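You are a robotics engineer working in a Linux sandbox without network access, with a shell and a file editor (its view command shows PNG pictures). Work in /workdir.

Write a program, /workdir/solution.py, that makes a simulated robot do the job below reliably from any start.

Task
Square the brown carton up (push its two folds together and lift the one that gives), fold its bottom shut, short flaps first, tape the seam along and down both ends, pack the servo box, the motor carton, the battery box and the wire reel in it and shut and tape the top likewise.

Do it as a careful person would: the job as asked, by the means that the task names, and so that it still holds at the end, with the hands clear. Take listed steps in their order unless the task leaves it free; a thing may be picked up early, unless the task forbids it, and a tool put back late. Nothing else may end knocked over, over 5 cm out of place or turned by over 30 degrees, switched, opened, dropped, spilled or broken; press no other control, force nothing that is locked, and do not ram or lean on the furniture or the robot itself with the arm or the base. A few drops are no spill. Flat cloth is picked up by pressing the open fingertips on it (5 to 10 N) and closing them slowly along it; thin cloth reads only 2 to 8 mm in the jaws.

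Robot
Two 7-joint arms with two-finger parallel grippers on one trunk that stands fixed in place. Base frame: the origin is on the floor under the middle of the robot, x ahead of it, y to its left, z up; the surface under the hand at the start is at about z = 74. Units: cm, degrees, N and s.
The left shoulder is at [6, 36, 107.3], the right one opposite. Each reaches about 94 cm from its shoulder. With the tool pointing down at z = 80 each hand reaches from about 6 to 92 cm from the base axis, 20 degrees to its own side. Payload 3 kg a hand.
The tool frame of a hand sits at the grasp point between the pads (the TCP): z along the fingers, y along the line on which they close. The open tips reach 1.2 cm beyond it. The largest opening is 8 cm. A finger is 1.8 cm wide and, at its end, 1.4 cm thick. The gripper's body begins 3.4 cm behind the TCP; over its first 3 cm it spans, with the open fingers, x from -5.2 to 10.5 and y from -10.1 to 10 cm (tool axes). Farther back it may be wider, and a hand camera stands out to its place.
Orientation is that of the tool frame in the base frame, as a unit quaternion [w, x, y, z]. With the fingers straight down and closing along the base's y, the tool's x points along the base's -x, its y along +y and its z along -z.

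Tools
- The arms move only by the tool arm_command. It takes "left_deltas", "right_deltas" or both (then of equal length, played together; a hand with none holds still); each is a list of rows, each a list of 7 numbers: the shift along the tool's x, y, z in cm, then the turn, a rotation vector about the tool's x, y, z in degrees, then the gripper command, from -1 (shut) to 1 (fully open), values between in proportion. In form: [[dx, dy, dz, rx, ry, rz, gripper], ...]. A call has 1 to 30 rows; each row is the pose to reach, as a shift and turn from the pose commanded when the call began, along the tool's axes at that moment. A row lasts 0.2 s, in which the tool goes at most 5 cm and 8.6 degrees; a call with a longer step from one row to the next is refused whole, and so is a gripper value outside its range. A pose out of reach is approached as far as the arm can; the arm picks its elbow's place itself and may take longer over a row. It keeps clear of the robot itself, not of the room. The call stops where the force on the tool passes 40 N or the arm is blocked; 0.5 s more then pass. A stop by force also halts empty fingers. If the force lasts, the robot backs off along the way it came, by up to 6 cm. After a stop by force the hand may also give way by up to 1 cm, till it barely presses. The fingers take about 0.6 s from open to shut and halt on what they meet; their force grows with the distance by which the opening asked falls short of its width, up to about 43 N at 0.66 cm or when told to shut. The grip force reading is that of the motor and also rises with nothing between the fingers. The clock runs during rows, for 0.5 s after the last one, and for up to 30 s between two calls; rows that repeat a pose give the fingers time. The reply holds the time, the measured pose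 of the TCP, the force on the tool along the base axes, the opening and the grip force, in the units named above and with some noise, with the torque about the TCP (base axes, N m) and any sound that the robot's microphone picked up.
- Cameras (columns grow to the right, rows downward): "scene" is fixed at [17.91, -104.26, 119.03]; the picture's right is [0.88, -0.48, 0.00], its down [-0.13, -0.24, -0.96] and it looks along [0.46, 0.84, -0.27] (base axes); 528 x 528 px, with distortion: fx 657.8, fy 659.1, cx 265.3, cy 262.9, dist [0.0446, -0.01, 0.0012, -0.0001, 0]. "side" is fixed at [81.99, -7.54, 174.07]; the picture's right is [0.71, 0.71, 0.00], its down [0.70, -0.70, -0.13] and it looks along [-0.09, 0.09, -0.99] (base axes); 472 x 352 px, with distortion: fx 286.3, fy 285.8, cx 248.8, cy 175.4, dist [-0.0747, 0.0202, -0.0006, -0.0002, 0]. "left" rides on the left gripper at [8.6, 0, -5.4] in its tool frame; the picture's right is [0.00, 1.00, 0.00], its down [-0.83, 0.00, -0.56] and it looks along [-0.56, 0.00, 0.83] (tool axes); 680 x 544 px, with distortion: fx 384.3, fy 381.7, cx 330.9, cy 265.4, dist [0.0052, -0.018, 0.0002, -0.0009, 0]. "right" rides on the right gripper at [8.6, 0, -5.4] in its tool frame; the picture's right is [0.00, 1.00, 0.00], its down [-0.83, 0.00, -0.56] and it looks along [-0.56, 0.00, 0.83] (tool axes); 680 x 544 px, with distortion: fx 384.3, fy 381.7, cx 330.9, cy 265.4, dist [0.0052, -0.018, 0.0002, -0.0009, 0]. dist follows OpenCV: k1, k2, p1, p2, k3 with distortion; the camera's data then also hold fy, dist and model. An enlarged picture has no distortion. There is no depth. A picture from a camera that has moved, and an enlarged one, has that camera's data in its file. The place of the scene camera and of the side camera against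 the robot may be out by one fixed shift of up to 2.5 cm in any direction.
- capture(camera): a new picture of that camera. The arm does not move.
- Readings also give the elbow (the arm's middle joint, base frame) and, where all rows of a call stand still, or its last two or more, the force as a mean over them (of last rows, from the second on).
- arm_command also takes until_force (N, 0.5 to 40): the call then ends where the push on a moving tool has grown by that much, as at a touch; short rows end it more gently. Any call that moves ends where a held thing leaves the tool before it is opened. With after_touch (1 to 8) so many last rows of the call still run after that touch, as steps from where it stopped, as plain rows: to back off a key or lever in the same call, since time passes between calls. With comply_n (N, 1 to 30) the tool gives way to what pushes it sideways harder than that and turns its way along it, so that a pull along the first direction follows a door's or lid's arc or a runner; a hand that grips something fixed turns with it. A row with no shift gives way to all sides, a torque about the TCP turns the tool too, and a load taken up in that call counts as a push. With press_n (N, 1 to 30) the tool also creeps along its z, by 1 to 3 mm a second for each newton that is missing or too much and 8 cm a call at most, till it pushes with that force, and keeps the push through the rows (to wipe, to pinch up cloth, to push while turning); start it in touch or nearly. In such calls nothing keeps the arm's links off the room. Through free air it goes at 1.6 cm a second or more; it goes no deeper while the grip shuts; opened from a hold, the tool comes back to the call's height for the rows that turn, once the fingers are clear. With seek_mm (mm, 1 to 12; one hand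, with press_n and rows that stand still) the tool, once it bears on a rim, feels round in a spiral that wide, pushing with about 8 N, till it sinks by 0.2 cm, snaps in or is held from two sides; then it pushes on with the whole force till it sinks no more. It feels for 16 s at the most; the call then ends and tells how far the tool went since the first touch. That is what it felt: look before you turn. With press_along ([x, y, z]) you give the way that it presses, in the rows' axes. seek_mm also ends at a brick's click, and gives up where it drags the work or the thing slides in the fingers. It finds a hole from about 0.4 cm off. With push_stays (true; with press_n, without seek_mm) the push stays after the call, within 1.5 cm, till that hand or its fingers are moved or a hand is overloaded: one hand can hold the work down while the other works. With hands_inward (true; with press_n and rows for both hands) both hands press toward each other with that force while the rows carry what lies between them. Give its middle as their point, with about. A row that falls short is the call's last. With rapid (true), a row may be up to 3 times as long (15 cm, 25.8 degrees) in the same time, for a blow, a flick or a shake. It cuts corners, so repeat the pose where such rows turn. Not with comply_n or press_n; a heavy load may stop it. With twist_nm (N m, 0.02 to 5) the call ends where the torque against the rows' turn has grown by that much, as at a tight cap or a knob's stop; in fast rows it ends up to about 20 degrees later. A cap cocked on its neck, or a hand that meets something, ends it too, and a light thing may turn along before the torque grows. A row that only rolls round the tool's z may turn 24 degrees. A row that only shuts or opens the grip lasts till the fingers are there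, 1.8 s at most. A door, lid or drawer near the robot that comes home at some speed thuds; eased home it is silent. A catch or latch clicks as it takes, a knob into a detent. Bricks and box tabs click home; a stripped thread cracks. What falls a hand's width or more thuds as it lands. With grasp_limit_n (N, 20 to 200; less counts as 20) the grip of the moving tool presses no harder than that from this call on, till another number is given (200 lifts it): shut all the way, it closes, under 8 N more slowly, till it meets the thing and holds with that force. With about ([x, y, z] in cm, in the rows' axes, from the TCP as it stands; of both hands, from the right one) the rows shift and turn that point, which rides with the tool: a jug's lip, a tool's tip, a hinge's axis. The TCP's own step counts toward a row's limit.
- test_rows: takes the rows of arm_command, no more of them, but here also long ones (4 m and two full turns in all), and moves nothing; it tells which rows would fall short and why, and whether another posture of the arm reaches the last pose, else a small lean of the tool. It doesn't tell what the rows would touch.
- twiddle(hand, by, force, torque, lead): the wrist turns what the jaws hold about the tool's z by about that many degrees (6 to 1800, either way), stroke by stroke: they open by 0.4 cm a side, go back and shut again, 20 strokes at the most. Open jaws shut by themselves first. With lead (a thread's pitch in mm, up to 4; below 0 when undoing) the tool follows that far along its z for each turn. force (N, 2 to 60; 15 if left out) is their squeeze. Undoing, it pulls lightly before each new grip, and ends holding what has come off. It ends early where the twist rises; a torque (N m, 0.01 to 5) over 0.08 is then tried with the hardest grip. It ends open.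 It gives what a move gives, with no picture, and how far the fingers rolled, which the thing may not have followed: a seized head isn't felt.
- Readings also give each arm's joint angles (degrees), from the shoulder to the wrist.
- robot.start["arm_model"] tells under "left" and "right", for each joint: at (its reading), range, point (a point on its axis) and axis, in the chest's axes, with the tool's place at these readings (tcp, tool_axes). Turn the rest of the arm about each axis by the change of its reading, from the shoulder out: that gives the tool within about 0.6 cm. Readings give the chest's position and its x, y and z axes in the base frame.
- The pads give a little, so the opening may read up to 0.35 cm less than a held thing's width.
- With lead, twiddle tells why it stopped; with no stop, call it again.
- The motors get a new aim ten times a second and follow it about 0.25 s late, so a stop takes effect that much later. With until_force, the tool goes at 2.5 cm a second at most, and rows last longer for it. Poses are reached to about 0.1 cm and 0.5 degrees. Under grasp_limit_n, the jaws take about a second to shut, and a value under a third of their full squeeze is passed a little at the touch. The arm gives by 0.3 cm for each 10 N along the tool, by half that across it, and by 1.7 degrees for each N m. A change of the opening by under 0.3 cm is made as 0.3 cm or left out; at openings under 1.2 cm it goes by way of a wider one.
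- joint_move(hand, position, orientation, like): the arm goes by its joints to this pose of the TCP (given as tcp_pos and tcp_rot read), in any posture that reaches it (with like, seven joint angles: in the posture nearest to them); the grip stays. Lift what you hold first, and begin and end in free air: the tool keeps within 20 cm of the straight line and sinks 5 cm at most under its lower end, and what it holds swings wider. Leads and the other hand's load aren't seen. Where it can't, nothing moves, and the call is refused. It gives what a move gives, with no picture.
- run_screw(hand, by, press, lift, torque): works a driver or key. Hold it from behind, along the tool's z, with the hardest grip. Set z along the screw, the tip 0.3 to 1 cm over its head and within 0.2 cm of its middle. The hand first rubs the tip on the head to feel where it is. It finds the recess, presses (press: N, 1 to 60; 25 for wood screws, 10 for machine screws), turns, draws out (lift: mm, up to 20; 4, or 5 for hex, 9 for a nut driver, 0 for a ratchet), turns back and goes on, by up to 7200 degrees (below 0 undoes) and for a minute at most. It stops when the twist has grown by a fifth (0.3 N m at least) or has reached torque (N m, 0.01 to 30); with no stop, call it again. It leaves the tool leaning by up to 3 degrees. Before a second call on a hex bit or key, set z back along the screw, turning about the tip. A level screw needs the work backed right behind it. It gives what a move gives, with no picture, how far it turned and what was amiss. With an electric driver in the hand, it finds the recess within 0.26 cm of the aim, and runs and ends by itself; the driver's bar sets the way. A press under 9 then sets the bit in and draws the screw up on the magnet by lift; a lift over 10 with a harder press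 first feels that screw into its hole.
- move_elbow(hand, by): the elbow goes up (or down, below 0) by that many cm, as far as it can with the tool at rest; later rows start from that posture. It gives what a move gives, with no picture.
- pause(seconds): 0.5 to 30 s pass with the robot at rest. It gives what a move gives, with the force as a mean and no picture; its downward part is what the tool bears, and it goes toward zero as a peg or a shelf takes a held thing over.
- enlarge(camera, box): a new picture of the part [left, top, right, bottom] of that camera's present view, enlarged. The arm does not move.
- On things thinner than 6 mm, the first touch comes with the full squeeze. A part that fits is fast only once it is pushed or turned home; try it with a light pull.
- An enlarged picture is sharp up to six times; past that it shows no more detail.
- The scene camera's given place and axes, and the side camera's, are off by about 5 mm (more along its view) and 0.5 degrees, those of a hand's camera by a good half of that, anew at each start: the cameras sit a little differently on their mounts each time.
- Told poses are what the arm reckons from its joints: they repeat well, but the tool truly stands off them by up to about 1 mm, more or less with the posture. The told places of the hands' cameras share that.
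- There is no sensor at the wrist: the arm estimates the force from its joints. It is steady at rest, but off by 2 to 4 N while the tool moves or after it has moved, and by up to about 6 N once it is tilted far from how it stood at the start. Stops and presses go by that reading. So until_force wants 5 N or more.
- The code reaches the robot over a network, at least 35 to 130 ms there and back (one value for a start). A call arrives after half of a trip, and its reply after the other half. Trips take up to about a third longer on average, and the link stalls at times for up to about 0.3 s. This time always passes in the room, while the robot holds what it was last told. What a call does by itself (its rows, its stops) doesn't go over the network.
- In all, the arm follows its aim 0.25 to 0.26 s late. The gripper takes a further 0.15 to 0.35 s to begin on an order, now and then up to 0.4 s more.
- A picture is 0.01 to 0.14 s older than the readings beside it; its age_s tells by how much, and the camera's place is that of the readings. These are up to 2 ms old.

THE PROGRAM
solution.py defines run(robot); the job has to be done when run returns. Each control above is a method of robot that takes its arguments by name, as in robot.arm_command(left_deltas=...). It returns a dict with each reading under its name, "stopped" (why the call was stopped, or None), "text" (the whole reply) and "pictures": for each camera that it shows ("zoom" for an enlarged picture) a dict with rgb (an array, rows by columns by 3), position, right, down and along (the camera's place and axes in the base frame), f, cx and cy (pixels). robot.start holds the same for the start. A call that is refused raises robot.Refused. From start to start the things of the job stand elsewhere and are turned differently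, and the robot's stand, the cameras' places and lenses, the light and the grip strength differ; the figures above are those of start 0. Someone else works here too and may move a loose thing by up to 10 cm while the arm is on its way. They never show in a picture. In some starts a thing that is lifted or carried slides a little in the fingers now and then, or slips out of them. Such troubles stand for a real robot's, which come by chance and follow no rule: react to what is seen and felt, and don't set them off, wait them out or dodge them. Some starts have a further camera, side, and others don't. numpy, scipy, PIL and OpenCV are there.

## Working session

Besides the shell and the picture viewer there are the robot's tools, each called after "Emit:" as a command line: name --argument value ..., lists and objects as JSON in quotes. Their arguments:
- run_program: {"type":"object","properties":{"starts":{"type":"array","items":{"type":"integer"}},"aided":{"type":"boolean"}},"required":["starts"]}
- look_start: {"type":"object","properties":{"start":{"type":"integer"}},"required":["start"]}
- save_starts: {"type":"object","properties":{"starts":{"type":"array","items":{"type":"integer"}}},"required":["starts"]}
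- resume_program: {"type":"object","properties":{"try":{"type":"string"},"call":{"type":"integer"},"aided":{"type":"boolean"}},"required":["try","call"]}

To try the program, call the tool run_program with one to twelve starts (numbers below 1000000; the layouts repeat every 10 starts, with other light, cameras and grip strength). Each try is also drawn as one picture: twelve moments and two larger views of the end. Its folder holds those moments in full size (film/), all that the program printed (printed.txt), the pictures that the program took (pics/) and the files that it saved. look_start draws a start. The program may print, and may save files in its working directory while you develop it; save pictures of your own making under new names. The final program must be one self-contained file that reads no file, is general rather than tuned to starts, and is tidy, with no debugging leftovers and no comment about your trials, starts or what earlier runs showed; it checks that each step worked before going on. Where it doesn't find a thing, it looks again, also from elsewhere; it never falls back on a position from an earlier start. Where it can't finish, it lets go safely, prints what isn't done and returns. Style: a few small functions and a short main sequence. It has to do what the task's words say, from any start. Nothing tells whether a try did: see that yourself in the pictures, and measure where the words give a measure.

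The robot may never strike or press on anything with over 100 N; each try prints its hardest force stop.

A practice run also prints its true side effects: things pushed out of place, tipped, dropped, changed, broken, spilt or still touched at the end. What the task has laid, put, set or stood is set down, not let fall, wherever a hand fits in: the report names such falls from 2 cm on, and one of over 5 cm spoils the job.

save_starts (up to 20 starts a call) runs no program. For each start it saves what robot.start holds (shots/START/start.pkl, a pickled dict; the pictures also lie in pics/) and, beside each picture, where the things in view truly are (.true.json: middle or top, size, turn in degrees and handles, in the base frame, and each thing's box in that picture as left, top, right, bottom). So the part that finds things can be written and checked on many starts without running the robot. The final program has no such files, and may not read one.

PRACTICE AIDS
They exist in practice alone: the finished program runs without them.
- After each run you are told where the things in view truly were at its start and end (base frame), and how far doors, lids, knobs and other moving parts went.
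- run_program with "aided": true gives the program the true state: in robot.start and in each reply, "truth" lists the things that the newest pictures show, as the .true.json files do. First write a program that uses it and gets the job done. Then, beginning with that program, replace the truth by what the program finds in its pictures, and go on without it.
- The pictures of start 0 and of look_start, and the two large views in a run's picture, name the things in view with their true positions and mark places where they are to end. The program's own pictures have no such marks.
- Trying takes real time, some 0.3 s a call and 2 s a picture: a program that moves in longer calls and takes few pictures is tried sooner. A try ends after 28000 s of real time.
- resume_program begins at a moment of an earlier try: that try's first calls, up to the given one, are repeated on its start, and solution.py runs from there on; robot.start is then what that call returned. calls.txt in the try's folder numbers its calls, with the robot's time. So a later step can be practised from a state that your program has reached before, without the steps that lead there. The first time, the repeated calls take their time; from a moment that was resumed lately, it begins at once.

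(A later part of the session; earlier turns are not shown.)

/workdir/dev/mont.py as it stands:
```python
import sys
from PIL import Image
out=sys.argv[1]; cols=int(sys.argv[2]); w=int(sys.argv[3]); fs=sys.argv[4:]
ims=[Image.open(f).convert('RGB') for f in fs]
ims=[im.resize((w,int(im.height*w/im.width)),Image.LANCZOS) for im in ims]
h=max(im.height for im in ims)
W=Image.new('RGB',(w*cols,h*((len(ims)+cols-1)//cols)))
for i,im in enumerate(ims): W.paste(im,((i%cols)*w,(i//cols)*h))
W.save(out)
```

```bash
cd /workdir && sed -n 430,900p dev/main.py
```

```text
    calibrate(arms, "right", "gun", gun_solids(), gun, 32)
    frame, part = min(((find_part(arms, part), part) for part in PARTS), key=lambda found: found[0][1, 3])
    calibrate(arms, "left", part.colour, [part_solid(part)], frame, 22)
    return np.array([WORK_X, min(max(-6, gun[1, 3] + 30), frame[1, 3] - 29.5), TABLE])


# ---------------------------------------------------------------- squaring the carton up

def bring(arms, place):
    """Slides the flat carton to the place under the fingertips of both hands."""
    def hands(frame, lift):
        return [frame @ placed((-1, y, z + lift), down(0), TIP) for y, z in ((15.2, 0.55), (-8, 0.8))]

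    carton, goal = find_lying(arms, place), pose(place - 3 * X)
    if carton.corner > 15 or all(apart(carton.frame, goal) < (1.5, 5)):
        return True
    arms.both(hands(carton.frame, 12), hands(carton.frame, 2), gap=3)
    arms.both(*[hands(blend(carton.frame, goal, share), 0) for share in np.linspace(0, 1, 6)], step=0.6)
    arms.both(hands(goal, 12))


def drawn_in(corner):
    """Where the middle of the lower long wall is kept while the carton opens."""
    return np.interp(corner, (20, 75), (SHORT / 2, 0))


def on_folds(frame, corner, squeeze, rock=None, lift=None):
    """Both hands with a fingertip's edge in the two folds, when the carton is open by that corner angle.

    The carton is rocked up about the lower crease between the folds and drawn to the right as it opens.
    """
    rock = np.interp(corner, (30, 90, 145), (0, 30, 42)) if rock is None else rock
    lift = np.interp(corner, (8, 30), (0.1, 0.8)) if lift is None else lift
    crease = np.array([0, drawn_in(corner) - LONG / 2, CARD + lift])
    left, right = crease + LONG * rot(X, rock) @ Y, crease - SHORT * rot(X, rock - corner) @ Y
    inward = squeeze * (right - left) / norm(right - left)
    left_tilt = np.interp(corner - rock, (8, 45, 60, 103), (10, 25, 38, 75))
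    right_tilt = np.interp(corner, (2, 10, 60), (12, 20, 35))
    return [frame @ placed(left + inward, rot(X, -left_tilt) @ down(90), TIP_EDGE),
            frame @ placed(right - inward, rot(X, right_tilt) @ down(-90), TIP_EDGE)]


def square_up(arms, place):
    """Pushes the two folds together, lifts the right one and bends the creases past square until they stay."""
    def squeeze(corner):
        return np.interp(corner, (10, 30, 90), (0.9, 0.55, 0.35))

    def opened(corners):
        return [on_folds(frame, corner, squeeze(corner)) for corner in corners]

    carton = find_lying(arms, place)
    if abs(carton.corner - 90) < 20:
        return True
    start = carton.corner if carton.corner > 8 else 1.25
    frame = carton.frame @ pose((SHORT / 2 * np.cos(np.radians(start)) - drawn_in(start)) * Y)
    beside = on_folds(frame, start, -0.8, 0, 0.1)
    arms.both([raised(hand, 12) for hand in beside], gap=4)
    arms.tuck()
    arms.both([raised(hand, 3) for hand in beside])
    expect(norm(shift_of(arms, HANDS, "card", lying_shape(start), carton.frame)) < 1.2, "the carton has been moved")
    arms.both(beside, step=0.6)
    arms.both(on_folds(frame, start, squeeze(start), 0, 0.1), step=0.3)
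    corners = np.linspace(start, 132, 23)
    arms.both(*opened(corners[1:3]), step=1)
    expect((arms.force("left") - arms.force("right")) @ frame[:3, 1] > 8, "the fingers have slipped off the folds")
    arms.both(*opened(corners[3:]), step=1)
    arms.call("pause", seconds=15)
    way_back = zip(np.interp(range(11), (0, 5, 10), (105, 105, 88)), np.interp(range(11), (0, 5, 10), (33, 15, 6)))
    arms.both(*opened(np.linspace(132, 105, 6)[1:]), *[on_folds(frame, a, 0.3, rock, 0.2) for a, rock in way_back], step=0.8)
    left, right = arms.aim["left"], arms.aim["right"]
    clear = [pose(frame[:3, :3] @ (0, 2.5, 0)) @ left, pose(frame[:3, :3] @ (0, -2, 1.5)) @ right]
    arms.both(clear, step=0.6)
    arms.both([pose(clear[0][:3, 3] + (0, 3, 26), down(60)), pose(clear[1][:3, 3] + (0, -3, 14), down(-60))])


def stand_up(arms, place):
    """Pinches the upper long flap and stands the tube on its top flaps."""
    tube = find_lying(arms, place)
    lean = SHORT / 2 * rot(X, tube.corner - 90) @ Z
    lying = tube.frame @ pose((0, 0, CARD + lean[2]), rot(Y, -90))
    pinch = pose((lean[2] + CARD / 2, -lean[1], 10.4), down(90))
    upright = pose(place + ON_FLAPS * Z)
    turned = upright @ pose(turn=rot(Z, WORK_YAW - 180))
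    start = lying @ pinch
    arms.move("left", pose((56, 30, TABLE + 40), down(-45)))
    arms.settle("right", raised(start @ pose(-7 * Z), 15), POSTURE["pinch"])
    arms.move("right", start @ pose(-6 * Z), gap=4)
    arms.move("right", start, step=2)
    arms.grip("right", 0, grasp_limit_n=200)
    expect(0.05 < arms.opening("right") < 0.8, "the flap is not in the fingers")
    shares = np.linspace(0, 1, 9)
    arms.move("right", raised(start, 2),
              *[raised(blend(lying, upright, s), 7 * np.sin(np.pi * (0.85 * s + 0.1)) + 2 * s) @ pinch for s in shares],
              *[raised(blend(upright, turned, s), 2) @ pinch for s in shares], step=2, turn=6)
    arms.move("right", raised(turned, -0.3) @ pinch, until_force=5)
    arms.grip("right", 4)
    arms.move("right", raised(arms.aim["right"], 9))
    find_standing(arms, place, ON_FLAPS)
    return True


# ---------------------------------------------------------------- folding

def on_flap(out, angle, radius, off):
    """A point at that radius on the upper flap that faces out, folded in by the angle, and so far off its outside."""
    half, hinge = (LONG / 2, SHORT_HINGE) if out[1] else (SHORT / 2, LONG_HINGE)
    sine, cosine = np.sin(np.radians(angle)), np.cos(np.radians(angle))
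    return out * (half + CARD / 2 - radius * sine + off * cosine) + Z * (hinge + radius * cosine + off * sine)


def at_shorts(frame, angle, radius, off, gap):
    """Both hands with their inner finger at a short flap each."""
    tilt = np.interp(angle, (30, 70), (0, 8))
    return [frame @ placed(on_flap(side * Y, angle, radius, off), rot(X, -side * tilt) @ down(90 + 90 * side),
                           (0, gap / 2 + 0.7, 0.5)) for side in SIDES]


def fold_shorts(arms, place, height):
    """Bends the short flaps far in, so that they spring back to level."""
    def gap(angle):
        return np.interp(angle, (-15, 60), (2, 8))

    def hands(angle, lift=0):
        radius = np.interp(angle, (-50, -15, 40, 110, 148), (7.5, 5.5, 5.5, 4.2, 3.6))
        return at_shorts(raised(carton.frame, lift), angle, radius, 0.95, gap(angle))

    carton = find_standing(arms, place, height)
    if carton.shorts > 20:
        return True
    angles = np.linspace(min(carton.shorts, 0) - 15, 148, 19)
    arms.both(hands(angles[0], 8), hands(angles[0]), gap=2)
    arms.both(*map(hands, angles), gap=gap(angles), step=1.2)
    arms.call("pause", seconds=5)
    arms.both(*map(hands, np.linspace(148, 70, 5)), hands(70, 10), step=2)


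def spread_shorts(arms, place):
    """Bends the short top flaps outward, out of the way of the wrist."""
    def hands(angle, lift=0):
        return at_shorts(raised(carton.frame, lift), angle, 6, -0.95, 8)

    carton = find_standing(arms, place, TOP)
    if carton.shorts < -12:
        return True
    arms.both(hands(10, 8), gap=8)
    arms.both(hands(10), step=2)
    arms.both(*map(hands, np.linspace(10, -64, 9)), step=1.2)
    arms.call("pause", seconds=4)
    arms.both(*map(hands, (-45, -25, -5)), hands(-5, 8), step=2)


def at_long(frame, side, point, tilt):
    """A hand, camera outward and tilted so, with its fingertips at the point, mirrored to its own side."""
    return frame @ placed(point * (side, 1, 1), rot(Y, side * tilt) @ down(90 + 90 * side), (0, 0, 0.3))


def fold_longs(arms, place, height):
    """Folds both long flaps down and holds them there, so that they spring back only to a low roof.

    Spread flaps would shove the light carton about, so the left one goes first and then holds it down.
    """
    def hands(angles, shift=0):
        return [at_long(carton.frame, side, on_flap(X, a, np.interp(a, (-70, -40, 30, 80), (7.5, 6, 6, 4.6)), 1.2) + shift,
                        np.interp(a, (-60, -12, 0, 70), (28, 8, 8, 28))) for side, a in zip(SIDES, angles)]

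    carton = find_standing(arms, place, height)
    if min(carton.longs) > 38:
        return True
    start = np.full(2, min(*carton.longs, 0) - 14)
    stages = [(-15, -22), (30, -22), (60, -35), (85, -50), (97, -50), (97, 70)] if start[0] < -45 else []
    stages = [start, *stages, (93, 93)]
    arms.both(hands(start, 3 * X + 9 * Z), hands(start), gap=5)
    for a, b in zip(stages, stages[1:]):
        arms.both(*map(hands, np.linspace(a, b, int(np.abs(np.subtract(a, b)).max() / 8) + 2)[1:]), step=1.2)
    arms.call("pause", seconds=8)
    arms.both(*[hands((a, a)) for a in (70, 50, 30)], hands((20, 20), 8 * (X + Z)), step=2)


def spread_longs(arms, place):
    """Bends the long top flaps outward, so that a hand can go down into the carton."""
    def hands(angle, radius, lift=0):
        point = on_flap(X, angle, radius, -1.2) + lift * Z
        return [at_long(carton.frame, side, point, np.interp(angle, (-90, 0), (-5, 12))) for side in SIDES]

    carton = find_standing(arms, place, TOP)
    if max(carton.longs) < -55:
        return True
    arms.both(hands(8, 6.3, 9), gap=5)
    arms.both(hands(8, 6.3), step=2)
    arms.both(*[hands(a, np.interp(a, (-80, -20), (5.5, 6.3))) for a in np.linspace(8, -116, 15)], step=1.2)
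    arms.call("pause", seconds=5)
    arms.both(*[hands(a, 5.5) for a in (-90, -65, -40)], hands(-40, 5.5, 10), step=2)


def turn_over(arms, place):
    """Takes the carton by its long walls between the fingertips of both hands and rolls it onto its bottom."""
    def hands(frame, tilt, across, lift=0):
        edge = 0.9 * np.sign(tilt)
        return [raised(frame @ placed((side * across, 0, -edge - 1), np.column_stack([-Z, -side * Y, -side * X])
                                      @ rot(Y, -tilt), (edge, 0, 1.2)), lift) for side in SIDES]

    def rolled(share):
        aloft = blend(raised(start, 6.5), pose(place + (ON_FLAPS + 6.5) * Z, rot(Z, WORK_YAW)), share)
        return hands(aloft @ pose(turn=rot(X, 180 * share)), 26 * share - 13, 7.2)

    start = find_standing(arms, place, ON_FLAPS).frame
    end = pose(place + TOP * Z, rot(Z, WORK_YAW) @ rot(X, 180))
    arms.both(hands(start, -60, 20, 14), gap=8)
    arms.tuck()
    arms.both(hands(start, -28, 11), hands(start, -13, 9.3))
    arms.both(hands(start, -13, 7.2), step=0.5)
    arms.both(rolled(0), step=1.5)
    arms.both(*[rolled(share) for share in np.linspace(0, 1, 25)])
    arms.both(hands(end, 13, 7.2, 1.7), step=1.5)
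    arms.both(hands(end, 13, 7.2), step=0.5)
    arms.both(hands(end, 13, 10, 0.2), step=1)
    arms.both(hands(end, 60, 18, 19), [pose(place + (-4, 22 * side, 36), down(0)) for side in SIDES])
    find_standing(arms, place, TOP)
    return True


# ---------------------------------------------------------------- taping

def with_roller(frame, along, height, lean):
    """The right hand's pose that has the gun's roller over the seam's line, so high above the carton's top."""
    turn = rot(X, -lean) @ np.column_stack([-Z, -Y, -X])
    return frame @ placed((0, along, TOP + height), turn, ROLLER) @ pose(HANDLE, down(0))


def run_gun(arms, frame, *way, **options):
    """Moves the roller through (along, height, lean) points. Returns what is heard meanwhile."""
    arms.sounds.clear()
    arms.move("right", *[with_roller(frame, *point) for point in way], **options)
    expect(abs(arms.opening("right") - HANDLE_WIDTH) < 0.3, "the gun does not sit in the fingers")
    return list(arms.sounds)


def creep(arms, frame, start, towards):
    """Takes the roller in small steps from the start until the tape takes. Returns its place for a firm press."""
    for point in start + np.outer(np.arange(0, 2.7, 0.25), towards):
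        if "rip" in run_gun(arms, frame, point, step=0.5):
            return point + 0.2 * np.array(towards)
    raise Stuck("the tape does not take on the card")


def lay_tape(arms, frame):
    """Runs the gun up the far end, along the seam and down the near end, while the left hand holds the flaps."""
    def on_seam(height):
        return frame @ placed((0, 5, TOP + height), rot(X, -20) @ down(-90), TIP_EDGE)

    def on_side(across, height):
        return frame @ placed((across, 0, TOP + height), rot(Y, 40) @ down(180), TIP_EDGE)

    roll = partial(run_gun, arms, frame)
    arms.move("left", on_seam(10), gap=8)
    arms.tuck()
    arms.move("left", on_seam(6))
    arms.move("left", on_seam(2.5), on_seam(-0.5), gap=(8, 6), step=1)
    roll((-14.5, -4.55, -22), step=2)
    far, _, _ = creep(arms, frame, (-13.55, -4.55, -22), (1, 0, 0))
    roll((far, -1.5, -22), (far - 0.3, 0, -22), (far - 0.3, 2, -22), (-10.3, 2, -22), step=0.5)
    _, top, _ = creep(arms, frame, (-10.3, 1.75, -22), (0, -1, 0))
    print("TOP", top)
    roll((-9.5, top, -22), (-7, top, -22), step=0.5)
    arms.move("left", on_seam(5), blend(on_seam(6), on_side(12, 6), 0.6), on_side(10, 5), on_side(5.5, 2))
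    arms.move("left", on_side(5.5, -0.6), step=1)
    roll((-2, top, -12), (11, top, -8), (14.2, top, 0), step=1)
    roll((14.2, 0.3, 60), (14.2, -1.6, 62), step=1, turn=5)
    near, _, _ = creep(arms, frame, (13.55, -1.6, 62), (-1, 0, 0))
    roll((near, -4.15, 62), step=0.5)
    expect("snap" in roll((near + 0.2, -4.15, 38), step=0.5, turn=3), "the tape is not cut")
    roll((16, -4, 40), step=1)
    arms.move("left", on_side(5.5, 5), on_side(12, 10))
    roll((16, 0, 15))


def is_taped(arms, frame):
    """Looks from both ends for the strip, which shows a stronger colour than the card beside it."""
    arms.both([frame @ pose((0, 16 * side, TOP + 13), down(-90 * side)) for side in SIDES], gap=8)
    line = [(LONG / 2 + CARD, TOP - depth) for depth in (4.5, 1.5)] + [(along, TOP) for along in (9, 6, 3, 0)]
    contrast = []
    for view, side in zip(map(arms.view, HANDS), SIDES):
        points = carried(frame, [[(across, side * along, z) for across in (-5.5, -1, 1, 5.5)] for along, z in line])
        strength = cv2.remap(cv2.blur(view.strength, (5, 5)), np.float32(view.pixels(points)), None, cv2.INTER_LINEAR)
        contrast.append(strength[:, 1:3].max(axis=1) - strength[:, ::3].mean(axis=1))
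    print("CONTRAST", *contrast)
    return np.min(contrast) > 0.08


def take_gun(arms):
    """Grips the gun's handle where it lies. Returns the hand's pose there."""
    gun = find_gun(arms)
    hold = gun @ pose(HANDLE, down(0))
    arms.move("right", raised(hold, 14), raised(hold, 7), gap=6)
    expect(norm(shift_of(arms, ["right"], "gun", gun_solids(), gun)) < 0.7, "the tape gun has been moved")
    expect(not arms.move("right", hold, until_force=15), "the way to the gun's handle is blocked")
    arms.grip("right", 0, grasp_limit_n=200)
    expect(abs(arms.opening("right") - HANDLE_WIDTH) < 0.3, "the gun's handle is not in the fingers")
    return hold


def tape(arms, place, height):
    """Tapes the upper seam and lays the gun back."""
    carton = find_standing(arms, place, height)
    frame = carton.frame
    if min(carton.longs) > 70 and is_taped(arms, frame):
        return True
    rest(arms, place)
    hold = take_gun(arms)
    lifted, upended = pose((-2, 0, 14)) @ hold, pose((64, -38, TABLE + 34), with_roller(frame, 0, 0, 0)[:3, :3])
    over_far = with_roller(frame, -16, 3, -10)
    arms.move("right", lifted, step=2)
    try:
        arms.move("right", upended, over_far @ pose(-15 * Z), over_far)
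        lay_tape(arms, frame)
    finally:
        above = raised(arms.aim["right"], 4)
        arms.move("right", above, pose((above[0, 3], -32, above[2, 3]), above[:3, :3]), upended, lifted, raised(hold, 3))
        arms.move("right", raised(hold, -0.2), until_force=8)
        arms.grip("right", 6)
        arms.move("right", raised(hold, 15))


# ---------------------------------------------------------------- packing

def grasp_pose(part, frame):
    """The left hand's pose on a part, across its width."""
    out = frame[:3, 3] - SHOULDER["left"]
    bearing = np.degrees(np.arctan2(out[1], out[0]))
    least = bearing + np.interp(norm(out[:2]), (60, 68), (-135, -185))
    yaw = bearing - 90 if part.name == "wire reel" else least + (yaw_of(frame) - least) % 180
    turn = down(yaw) @ rot(Y, part.grip_tilt)
    return in_reach("left", pose(frame[:3, 3] + (part.size[2] / 2 - 0.3) * Z, turn))


def take_part(arms, part):
    """Grips a part where it lies. Returns the hand's pose there and the part's corners in the hand's frame."""
    frame = find_part(arms, part)
    grasp = grasp_pose(part, frame)
    arms.tuck()
    arms.move("left", raised(grasp, 12), raised(grasp, 5), gap=part.size[1] + 2.2)
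    expect(norm(shift_of(arms, ["left"], part.colour, [part_solid(part)], frame)) < 0.6, f"the {part.name} has been moved")
    expect(not arms.move("left", grasp, until_force=10), f"the way to the {part.name} is blocked")
    arms.grip("left", 0, grasp_limit_n=20)
    expect(arms.opening("left") > 2.5, f"the {part.name} is not in the fingers")
    pitch = rot(Y, -np.degrees(np.arcsin(grasp[2, 0])))
    return grasp, pose(pitch @ Z * (part.size[2] / 2 - 0.3), pitch)


def set_down(arms, goal):
    """Lowers the left hand's part until it bears, and lets go."""
    arms.move("left", raised(goal, -0.8), until_force=6)
    arms.grip("left", arms.opening("left") + 1.5)


def pack(arms, place, part):
    """Puts a part in its place in the carton, flush with a long wall."""
    def off_bed(outward, height):
        return pose(carton.frame[:3, :3] @ (side * outward, 0, height)) @ bed

    carton, side = find_standing(arms, place, TOP), np.sign(part.edge)
    spot = carried(carton.frame, (part.edge - side * part.size[0] / 2, 0, part.bed + part.size[2] - TOP))
    if any(len(view.blob(part.colour, spot, 6)) > 150 for view in carton.views):
        return True
    grasp, held = take_part(arms, part)
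    turn = down(90 + 90 * side) @ rot(Y, part.tilt)
    corners = carried(held, part_solid(part)) @ turn.T
    bed = carton.frame @ pose((part.edge - side * np.max(side * corners[:, 0]), 0, part.bed - TOP - corners[:, 2].min()), turn)
    aside = pose(carton.frame[:3, 3] + (-4, 26, 20), down(-60))
    arms.move("left", raised(grasp, 10), aside, off_bed(-2, 18))
    if arms.move("left", off_bed(-1.5, 4.8), off_bed(0.3, 4.5), off_bed(0, 4), until_force=10):
        arms.move("left", off_bed(-2, 18), aside, raised(grasp, 10), raised(grasp, 3))
        set_down(arms, grasp)
        raise Stuck("the way into the carton is blocked")
    set_down(arms, bed)
    arms.move("left", off_bed(-1, 5), off_bed(-2, 18), step=2)


# ---------------------------------------------------------------- the job

def withdraw(arms):
    """Lets go and takes the hands back, up and apart."""
    for hand, side in zip(HANDS, SIDES):
        arms.aim[hand] = arms.tcp(hand)
        back = arms.aim[hand] @ pose(-2 * Z)
        with suppress(Stuck):
            arms.grip(hand, min(arms.opening(hand) + 2, 8))
            arms.move(hand, back, raised(back, max(0, TABLE + 36 - back[2, 3])), step=2)
        with suppress(Stuck):
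            arms.settle(hand, pose((56, 30 * side, TABLE + 42), down(-45 * side)), POSTURE[hand])


def carry_out(arms, name, step, *details):
    """Repeats a step until it reports what it has seen done."""
    for _ in range(TRIES):
        try:
            result = step(arms, *details)
            if result is not None:
                return result
        except Stuck as trouble:
            print(f"{name}: {trouble}")
            withdraw(arms)
    raise Stuck(name)


def run(robot):
    arms = Arms(robot)
    steps = [("bring the carton within reach", bring), ("square the carton up", square_up), ("stand it bottom up", stand_up),
             ("fold the short bottom flaps", fold_shorts, ON_FLAPS), ("fold the long bottom flaps", fold_longs, ON_FLAPS),
             ("tape the bottom", tape, ON_FLAPS), ("turn the carton over", turn_over),
             ("spread the long top flaps", spread_longs), ("spread the short top flaps", spread_shorts),
             *[(f"pack the {part.name}", pack, part) for part in PARTS],
             ("fold the short top flaps", fold_shorts, TOP), ("fold the long top flaps", fold_longs, TOP),
             ("tape the top", tape, TOP)]
    try:
        place = carry_out(arms, "find the tape gun and the parts", survey)
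        while steps:
            name, step, *details = steps[0]
            print("==", name)
            carry_out(arms, name, step, place, *details)
            steps.pop(0)
        print("Done: the carton is packed and taped.")
    except Stuck:
        withdraw(arms)
        print("Not done:", "; ".join(name for name, *_ in steps))
```

```bash
cd /workdir && cp dev/main.py dev/main048.py && cat dev/wrap.py && cat dev/harness.py && cat dev/mk2.sh dev/mk3.sh && ls runs | tail -20 && ls runs/048_start55 | head -30
```

```text
# ================================================================ DEV WRAPPER
import os, sys, pickle, inspect, time
np.set_printoptions(precision=2, suppress=True, linewidth=200)
_call = Arms.call
_N = [0]
def _where():
    skip = ('call', '_logged', '_where', 'play', 'follow', 'both', 'move', 'grip', '<genexpr>', '<listcomp>', 'settle', 'run_gun', 'view', 'creep', 'tuck')
    f = sys._getframe(1)
    while f.f_code.co_name in skip: f = f.f_back
    return f'{f.f_code.co_name}:{f.f_lineno}'
def _logged(self, control, **kw):
    _N[0] += 1
    r = _call(self, control, **kw)
    if control in ('capture', 'enlarge'): return r
    hs = [h for h in HANDS if h + '_deltas' in kw or kw.get('hand') == h] or HANDS
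    extra = [l for l in ('stopped', 'heard') if r.get(l)]
    words = [w for w in ('out of reach', 'leant', 'left the', 'slid', 'slipp', 'fell short') if w in r['text']]
    print(f"  #{_N[0]} t{r['time_s']:.0f} {_where()} {control if control != 'arm_command' else ''}",
          *[f"{h[0]}{np.round(r[h + '_tcp_pos'], 1)} F{np.round(r[h + '_force']).astype(int)} g{r[h + '_finger_gap']}" + (f" G{r[h + '_gripper_force']:.0f}" if r[h + '_gripper_force'] > 5 else '') for h in hs], *([f"ELBOW {r['left_elbow'][1]}"] if r['left_elbow'][1] > 39.5 else []),
          *[f'{k}={r[k]}' for k in extra], *(['TEXT:', [l for l in r['text'].split('\n') if any(w in l for w in words)]] if words else []))
    return r
Arms.call = _logged
def _truth(arms):
    if 'truth' not in arms.robot.start: return {}
    r = arms.call('capture', camera='scene')
    return {t['name']: t for t in r.get('truth', [])}
_fit = fit
_K = [0]
def fit(views, colour, shape, guesses, steps):
    t = time.process_time()
    numbers, overlap = _fit(views, colour, shape, guesses, steps)
    _K[0] += 1
    print(f'  fit{_K[0]} {colour} {numbers} overlap {overlap:.3f} ({time.process_time() - t:.1f}s)')
    tiles = []
    for v in views:
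        im = v.rgb.copy()
        for m, c in ((np.uint8(v.mask(colour)), (0, 255, 255)), (v.outline(shape(*numbers)), (255, 0, 255))):
            cv2.drawContours(im, cv2.findContours(m, cv2.RETR_LIST, cv2.CHAIN_APPROX_NONE)[0], -1, c, 1)
        tiles.append(im)
    cv2.imwrite(f'fit{_K[0]:03d}.jpg', np.hstack(tiles)[..., ::-1])
    return numbers, overlap
_vinit = View.__init__
def _vi(self, picture, offset):
    _vinit(self, picture, offset)
    lens = np.array([[picture["f"], 0, picture["cx"]], [0, picture.get("fy", picture["f"]), picture["cy"]], [0, 0, 1]])
    self.rgb = cv2.undistort(picture["rgb"], lens, np.array(picture.get("dist", np.zeros(5))))
View.__init__ = _vi
_fs, _fl, _ft = find_standing, find_lying, find_thing
def _walls(T):
    ks = ['brown carton' + k for k in ('', ' back wall', ' left wall', ' right wall')]
    if not all(k in T for k in ks): return None
    w = np.array([T[k]['centre'] for k in ks]); d = w[2] - w[3]; e = w[0] - w[1]
    return w.mean(0), d, e
def find_standing(arms, *a, **k):
    c = _fs(arms, *a, **k); w = _walls(_truth(arms))
    if w:
        yaw = (np.degrees(np.arctan2(w[1][1], w[1][0])) - 90 - yaw_of(c.frame) + 90) % 180 - 90
        print('   ERR standing', c.frame[:3, :3].T @ (c.frame[:3, 3] - w[0]), f'yaw {-yaw:.1f} true corner {np.degrees(np.arccos(w[1] @ w[2] / norm(w[1]) / norm(w[2]))):.1f}')
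    return c
def find_lying(arms, *a, **k):
    c = _fl(arms, *a, **k); T = _truth(arms); w = _walls(T)
    if w: print('   ERR lying', (c.frame[:3, 3] - w[0])[:2], f"yaw {yaw_of(c.frame) - T['brown carton']['yaw'] - 90:.1f} true corner {np.degrees(np.arccos(abs(w[1] @ w[2]) / norm(w[1]) / norm(w[2]))):.1f} z {w[0][2]:.2f}")
    return c
def find_thing(arms, hand, name, *a, **k):
    f = _ft(arms, hand, name, *a, **k); T = _truth(arms); t = T.get(name) or T.get('red ' + name)
    if t: print('   ERR', name, f[:3, :3].T @ (f[:3, 3] - t['centre']), f"yaw {(yaw_of(f) - t['yaw'] + 90) % 180 - 90:.1f}")
    return f

def _held(arms, hand):
    T = _truth(arms)
    for n in ['red tape gun'] + [p.name for p in PARTS]:
        if n in T and norm(np.array(T[n]['centre']) - arms.tcp(hand)[:3, 3]) < 8:
            print('   HELD', n, carried(inv(arms.tcp(hand)), T[n]['centre']), 'yaw', T[n].get('yaw'), 'tilt', T[n].get('tilt'))
_lt, _sd = lay_tape, set_down
def lay_tape(arms, *a):
    _held(arms, 'right'); _lt(arms, *a); _held(arms, 'right')
def set_down(arms, *a):
    _held(arms, 'left'); _sd(arms, *a)
_seen = {}
_tr = _truth
def _truth(arms):
    T = _tr(arms)
    for n in ['red tape gun', 'spares tray', 'teal t-shirt'] + [p.name for p in PARTS]:
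        if n in T:
            c = np.array(T[n]['centre'])
            if n in _seen and norm(c - _seen[n]) > .7: print('   MOVED', n, _seen[n], '->', c, T[n].get('yaw'), T[n].get('tilt'))
            _seen[n] = c
    return T
# keep the reply short: details go to a file
_run0 = run
def run(robot):
    out = sys.stdout
    class Tee:
        f = open('detail.txt', 'w')
        def write(s, t): s.f.write(t); s.f.flush()
        def flush(s): pass
    sys.stdout = Tee()
    try: _run0(robot)
    finally:
        sys.stdout = out
        L = [l for l in open('detail.txt') if not l.startswith(('  ', '==', 'CONTRAST', 'TOP', 'OFFSET'))]
        print(''.join(L)[-700:])

class Recorder:
    def __init__(s, robot, old):
        s._r = robot; s._old = old; s._log = [old[0] if old else ('start', {}, robot.start)]
        s.start = s._log[0][2]; s.Refused = robot.Refused; s._out = sys.stdout
        if len(old) > 1: sys.stdout = open('replayed.txt', 'w')
    def __getattr__(s, name):
        def f(**kw):
            i = len(s._log)
            if i < len(s._old):
                n, k, r = s._old[i]
                assert n == name, ('replay differs', i, n, name)
                if name == 'arm_command':
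                    for key in ('left_deltas', 'right_deltas'):
                        if (key in k) != (key in kw) or key in k and np.abs(np.array(k[key][-1])-kw[key][-1]).max() > .3: print('replay rows differ at', i, file=s._out)
                if i == len(s._old)-1: sys.stdout = s._out
            else:
                try: r = getattr(s._r, name)(**kw)
                except s.Refused as e: r = ('refused', str(e))
            s._log.append((name, kw, r))
            if isinstance(r, tuple): raise s.Refused(r[1])
            return r
        return f
_run = run
def run(robot):
    old = pickle.load(open(f'../{RESUME[0]}/log.pkl', 'rb'))[:RESUME[1]+1] if RESUME else []
    rec = Recorder(robot, old)
    try: _run(rec)
    finally:
        sys.stdout = rec._out
        pickle.dump(rec._log, open('log.pkl', 'wb'))
#!/bin/bash
# dev/mk2.sh [try call]
cd /workdir
R=None; [ -n "$1" ] && R="('$1', $2)"
{ cat dev/main.py dev/wrap.py $EXTRA; echo "RESUME = $R"; cat dev/harness.py; } > solution.py
python3 -m py_compile solution.py
#!/bin/bash
# dev/mk3.sh MAIN EXTRA try call [sed-expr...]
cd /workdir
R="('$3', $4)"; M=$1; X=$2; shift 4
A=(-e ''); for e in "$@"; do A+=(-e "$e"); done
{ sed "${A[@]}" $M; cat dev/wrap.py $X; echo "RESUME = $R"; cat dev/harness.py; } > solution.py
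python3 -m py_compile solution.py
045_start32
045_start33
045_start34
045_start35
045_start36
045_start38
045_start39
046_start32
046_start36
047_start40
047_start42
047_start46
047_start48
047_start49
048_start49
048_start51
048_start53
048_start54
048_start55
048_start57
calls.txt
detail.txt
film
film.png
fit001.jpg
fit002.jpg
fit003.jpg
fit004.jpg
fit005.jpg
fit006.jpg
fit007.jpg
fit008.jpg
fit009.jpg
fit010.jpg
fit011.jpg
fit012.jpg
fit013.jpg
fit014.jpg
fit015.jpg
fit016.jpg
fit017.jpg
fit018.jpg
fit019.jpg
fit020.jpg
fit021.jpg
fit022.jpg
fit023.jpg
fit024.jpg
fit025.jpg
fit026.jpg
```

```bash
cd /workdir && cat runs/048_start55/printed.txt | tail -40; grep -n "fit05[5-9]\|fit06\|fit5[5-9]\|fit6" runs/048_start55/detail.txt | head -30
```

```text
it at 45 N (the readings are from after the stop); the commanded pose is now the measured one
fold the long top flaps: stopped in row 9 (right hand): the force on the tool passed its limit at 51 N (the readings are from after the stop); the commanded pose is now the measured one
fold the long top flaps: stopped in row 9 (right hand): the force on the tool passed its limit at 50 N (the readings are from after the stop); the commanded pose is now the measured one
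fold the long top flaps: stopped in row 9 (right hand): the force on the tool passed its limit at 47 N (the readings are from after the stop); the commanded pose is now the measured one
Not done: fold the long top flaps; tape the top

14:  fit6 blue [ 69.06  35.53 -52.44] overlap 0.949 (0.1s)
299:  fit55 red [ 0.04 -0.1 ] overlap 0.840 (0.1s)
312:  fit56 card [ 63.88  -3.8   69.67  90.45 -35.49 -70.52 -69.01] overlap 0.944 (0.6s)
315:  fit57 card [ 63.91  -3.8   69.64  90.31 -35.49 -70.73 -69.37] overlap 0.944 (0.7s)
323:  fit58 card [ 64.71  -4.07  69.56  90.31 110.64 -69.75 -69.75] overlap 0.952 (0.7s)
329:  fit59 card [ 64.71  -4.06  69.63  90.15 109.91 -69.8  -69.6 ] overlap 0.952 (0.9s)
348:  fit60 card [63.24 -8.16 70.3  90.15 74.61 14.6  14.51] overlap 0.957 (1.0s)
365:  fit61 card [63.33 -7.61 70.87 90.01 80.6  14.44 15.09] overlap 0.957 (0.9s)
378:  fit62 card [63.48 -7.3  71.29 89.72 75.   14.42 14.9 ] overlap 0.957 (0.9s)
391:  fit63 card [63.5  -7.14 71.58 89.66 77.54 14.3  15.11] overlap 0.958 (0.8s)
```

```bash
cd /workdir && sed -n 310,350p runs/048_start55/detail.txt; ls runs/048_start55/film; python3 dev/mont.py tmp/m.jpg 1 1360 runs/048_start55/fit057.jpg runs/048_start55/fit058.jpg runs/048_start55/fit060.jpg
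```

```text
  #329 t537 rest:319 joint_move l[ 59.8  13.6 121.3] F[0 0 0] g8.0
  #330 t538 rest:319 joint_move r[ 59.8 -21.7 121.3] F[-1 -1 -2] g8.0
  fit56 card [ 63.88  -3.8   69.67  90.45 -35.49 -70.52 -69.01] overlap 0.944 (0.6s)
   MOVED wire reel [65.2 -0.1 83.9] -> [65.2 -0.1 79.4] 93.0 0
== fold the short top flaps
  fit57 card [ 63.91  -3.8   69.64  90.31 -35.49 -70.73 -69.37] overlap 0.944 (0.7s)
  #337 t543 fold_shorts:560  l[45.8  2.9 88.4] F[ 0 -1  2] g1.99 r[ 81.9 -10.5  88.5] F[-2  0 -2] g1.99
  #338 t548 fold_shorts:561  l[51.7  0.6 81.5] F[ 3 -1  8] g8.0 r[76.1 -8.2 81.3] F[-3  1  2] g8.0
  #339 t554 fold_shorts:562 pause l[51.7  0.7 81.5] F[ 3 -1  7] g8.0 r[76.1 -8.2 81.3] F[-3  1  2] g8.0
  #340 t556 fold_shorts:563  l[53.   0.2 96.3] F[ 0 -1  0] g7.98 r[74.8 -7.8 96.3] F[ 0 -2 -2] g8.0
  #341 t559 rest:317  l[ 59.8  13.6 121.2] F[ 0  0 -1] g7.98 r[ 59.8 -21.6 121.2] F[ 0  0 -1] g8.0
  #342 t560 rest:319 joint_move l[ 59.8  13.6 121.3] F[0 0 0] g7.98
  #343 t561 rest:319 joint_move r[ 59.8 -21.6 121.3] F[ 0  0 -1] g8.0
  fit58 card [ 64.71  -4.07  69.56  90.31 110.64 -69.75 -69.75] overlap 0.952 (0.7s)
   MOVED servo box [65.3  0.  76.1] -> [66.3 -0.4 76.1] 69.0 0
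   MOVED motor carton [62.7 -7.1 75.8] -> [63.6 -7.5 75.8] -110.0 0
   MOVED battery box [62.8 -6.9 78.9] -> [63.7 -7.3 78.9] -110.0 0
   MOVED wire reel [65.2 -0.1 79.4] -> [66.2 -0.5 79.4] 93.0 0
== fold the long top flaps
  fit59 card [ 64.71  -4.06  69.63  90.15 109.91 -69.8  -69.6 ] overlap 0.952 (0.9s)
  #350 t566 fold_longs:601  l[70.1 10.3 84.3] F[-1 -2  0] g4.98 r[ 59.4 -18.4  84.3] F[ 0 -2 -1] g5.0
  #351 t568 fold_longs:603  l[68.4  5.8 90.2] F[0 1 0] g5.0 r[ 60.8 -14.5  89.8] F[-1 -4 -2] g5.02
  #352 t570 fold_longs:603  l[66.8  1.5 90.6] F[1 3 1] g4.98 r[ 60.8 -14.5  89.8] F[-1 -3 -2] g5.0
  #353 t572 fold_longs:603  l[66.2 -0.2 88.5] F[3 4 2] g4.98 r[ 60.4 -15.6  88.9] F[-1 -4  1] g5.0
  #354 t573 fold_longs:603  l[65.9 -1.1 86.8] F[-1  0 12] g4.98 r[ 60.  -16.8  88. ] F[ 0 -1 -1] g5.0
  #355 t574 fold_longs:603  l[65.8 -1.3 86.5] F[-4  1 23] g4.98 r[ 60.  -16.7  88. ] F[ 0 -1  0] g5.0
  #356 t578 fold_longs:603  l[65.9 -1.2 86.4] F[-1  1 21] g5.0 r[63.3 -7.9 88.5] F[-11 -12  20] g5.0
  #357 t579 fold_longs:603  l[66.1 -1.1 86.7] F[-1  1  6] g4.96 r[63.5 -7.6 88.2] F[ 0 -1  0] g5.0 stopped=stopped in row 3 (right hand): the force on the tool passed its limit at 47 N (the readings are from after the stop); the commanded pose is now the measured one
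fold the long top flaps: stopped in row 3 (right hand): the force on the tool passed its limit at 47 N (the readings are from after the stop); the commanded pose is now the measured one
  #358 t581 withdraw:816  l[66.2 -1.1 87. ] F[0 1 3] g6.93
  #359 t584 withdraw:817  l[ 66.4  -0.3 109.6] F[-2 -1  0] g6.97
  #360 t586 withdraw:819 joint_move l[ 56.  30. 116.] F[-1 -1  0] g6.97
  #361 t587 withdraw:816  r[63.5 -7.8 88.4] F[ 0 -2  1] g6.99
  #362 t590 withdraw:817  r[ 63.2  -8.6 110. ] F[ 0 -1 -3] g6.99
  #363 t592 withdraw:819 joint_move r[ 56.  -30.  116.1] F[ 0 -2  0] g6.99
  #364 t593 rest:317  l[ 59.8  13.5 121.3] F[-1  0 -1] g7.96 r[ 59.8 -21.6 121.4] F[ 0 -1 -1] g8.0
  #365 t594 rest:319 joint_move l[ 59.8  13.6 121.3] F[-1  0  0] g7.96
  #366 t596 rest:319 joint_move r[ 59.8 -21.6 121.3] F[ 0 -1 -1] g8.0
  fit60 card [63.24 -8.16 70.3  90.15 74.61 14.6  14.51] overlap 0.957 (1.0s)
   MOVED servo box [66.3 -0.4 76.1] -> [64.8 -4.4 76.1] 69.0 0
   MOVED motor carton [63.6 -7.5 75.8] -> [ 62.3 -11.5  75.8] -110.0 0
00_0s.png
01_58s.png
02_114s.png
03_193s.png
04_303s.png
05_384s.png
06_420s.png
07_465s.png
08_526s.png
09_593s.png
10_618s.png
11_684s.png
```

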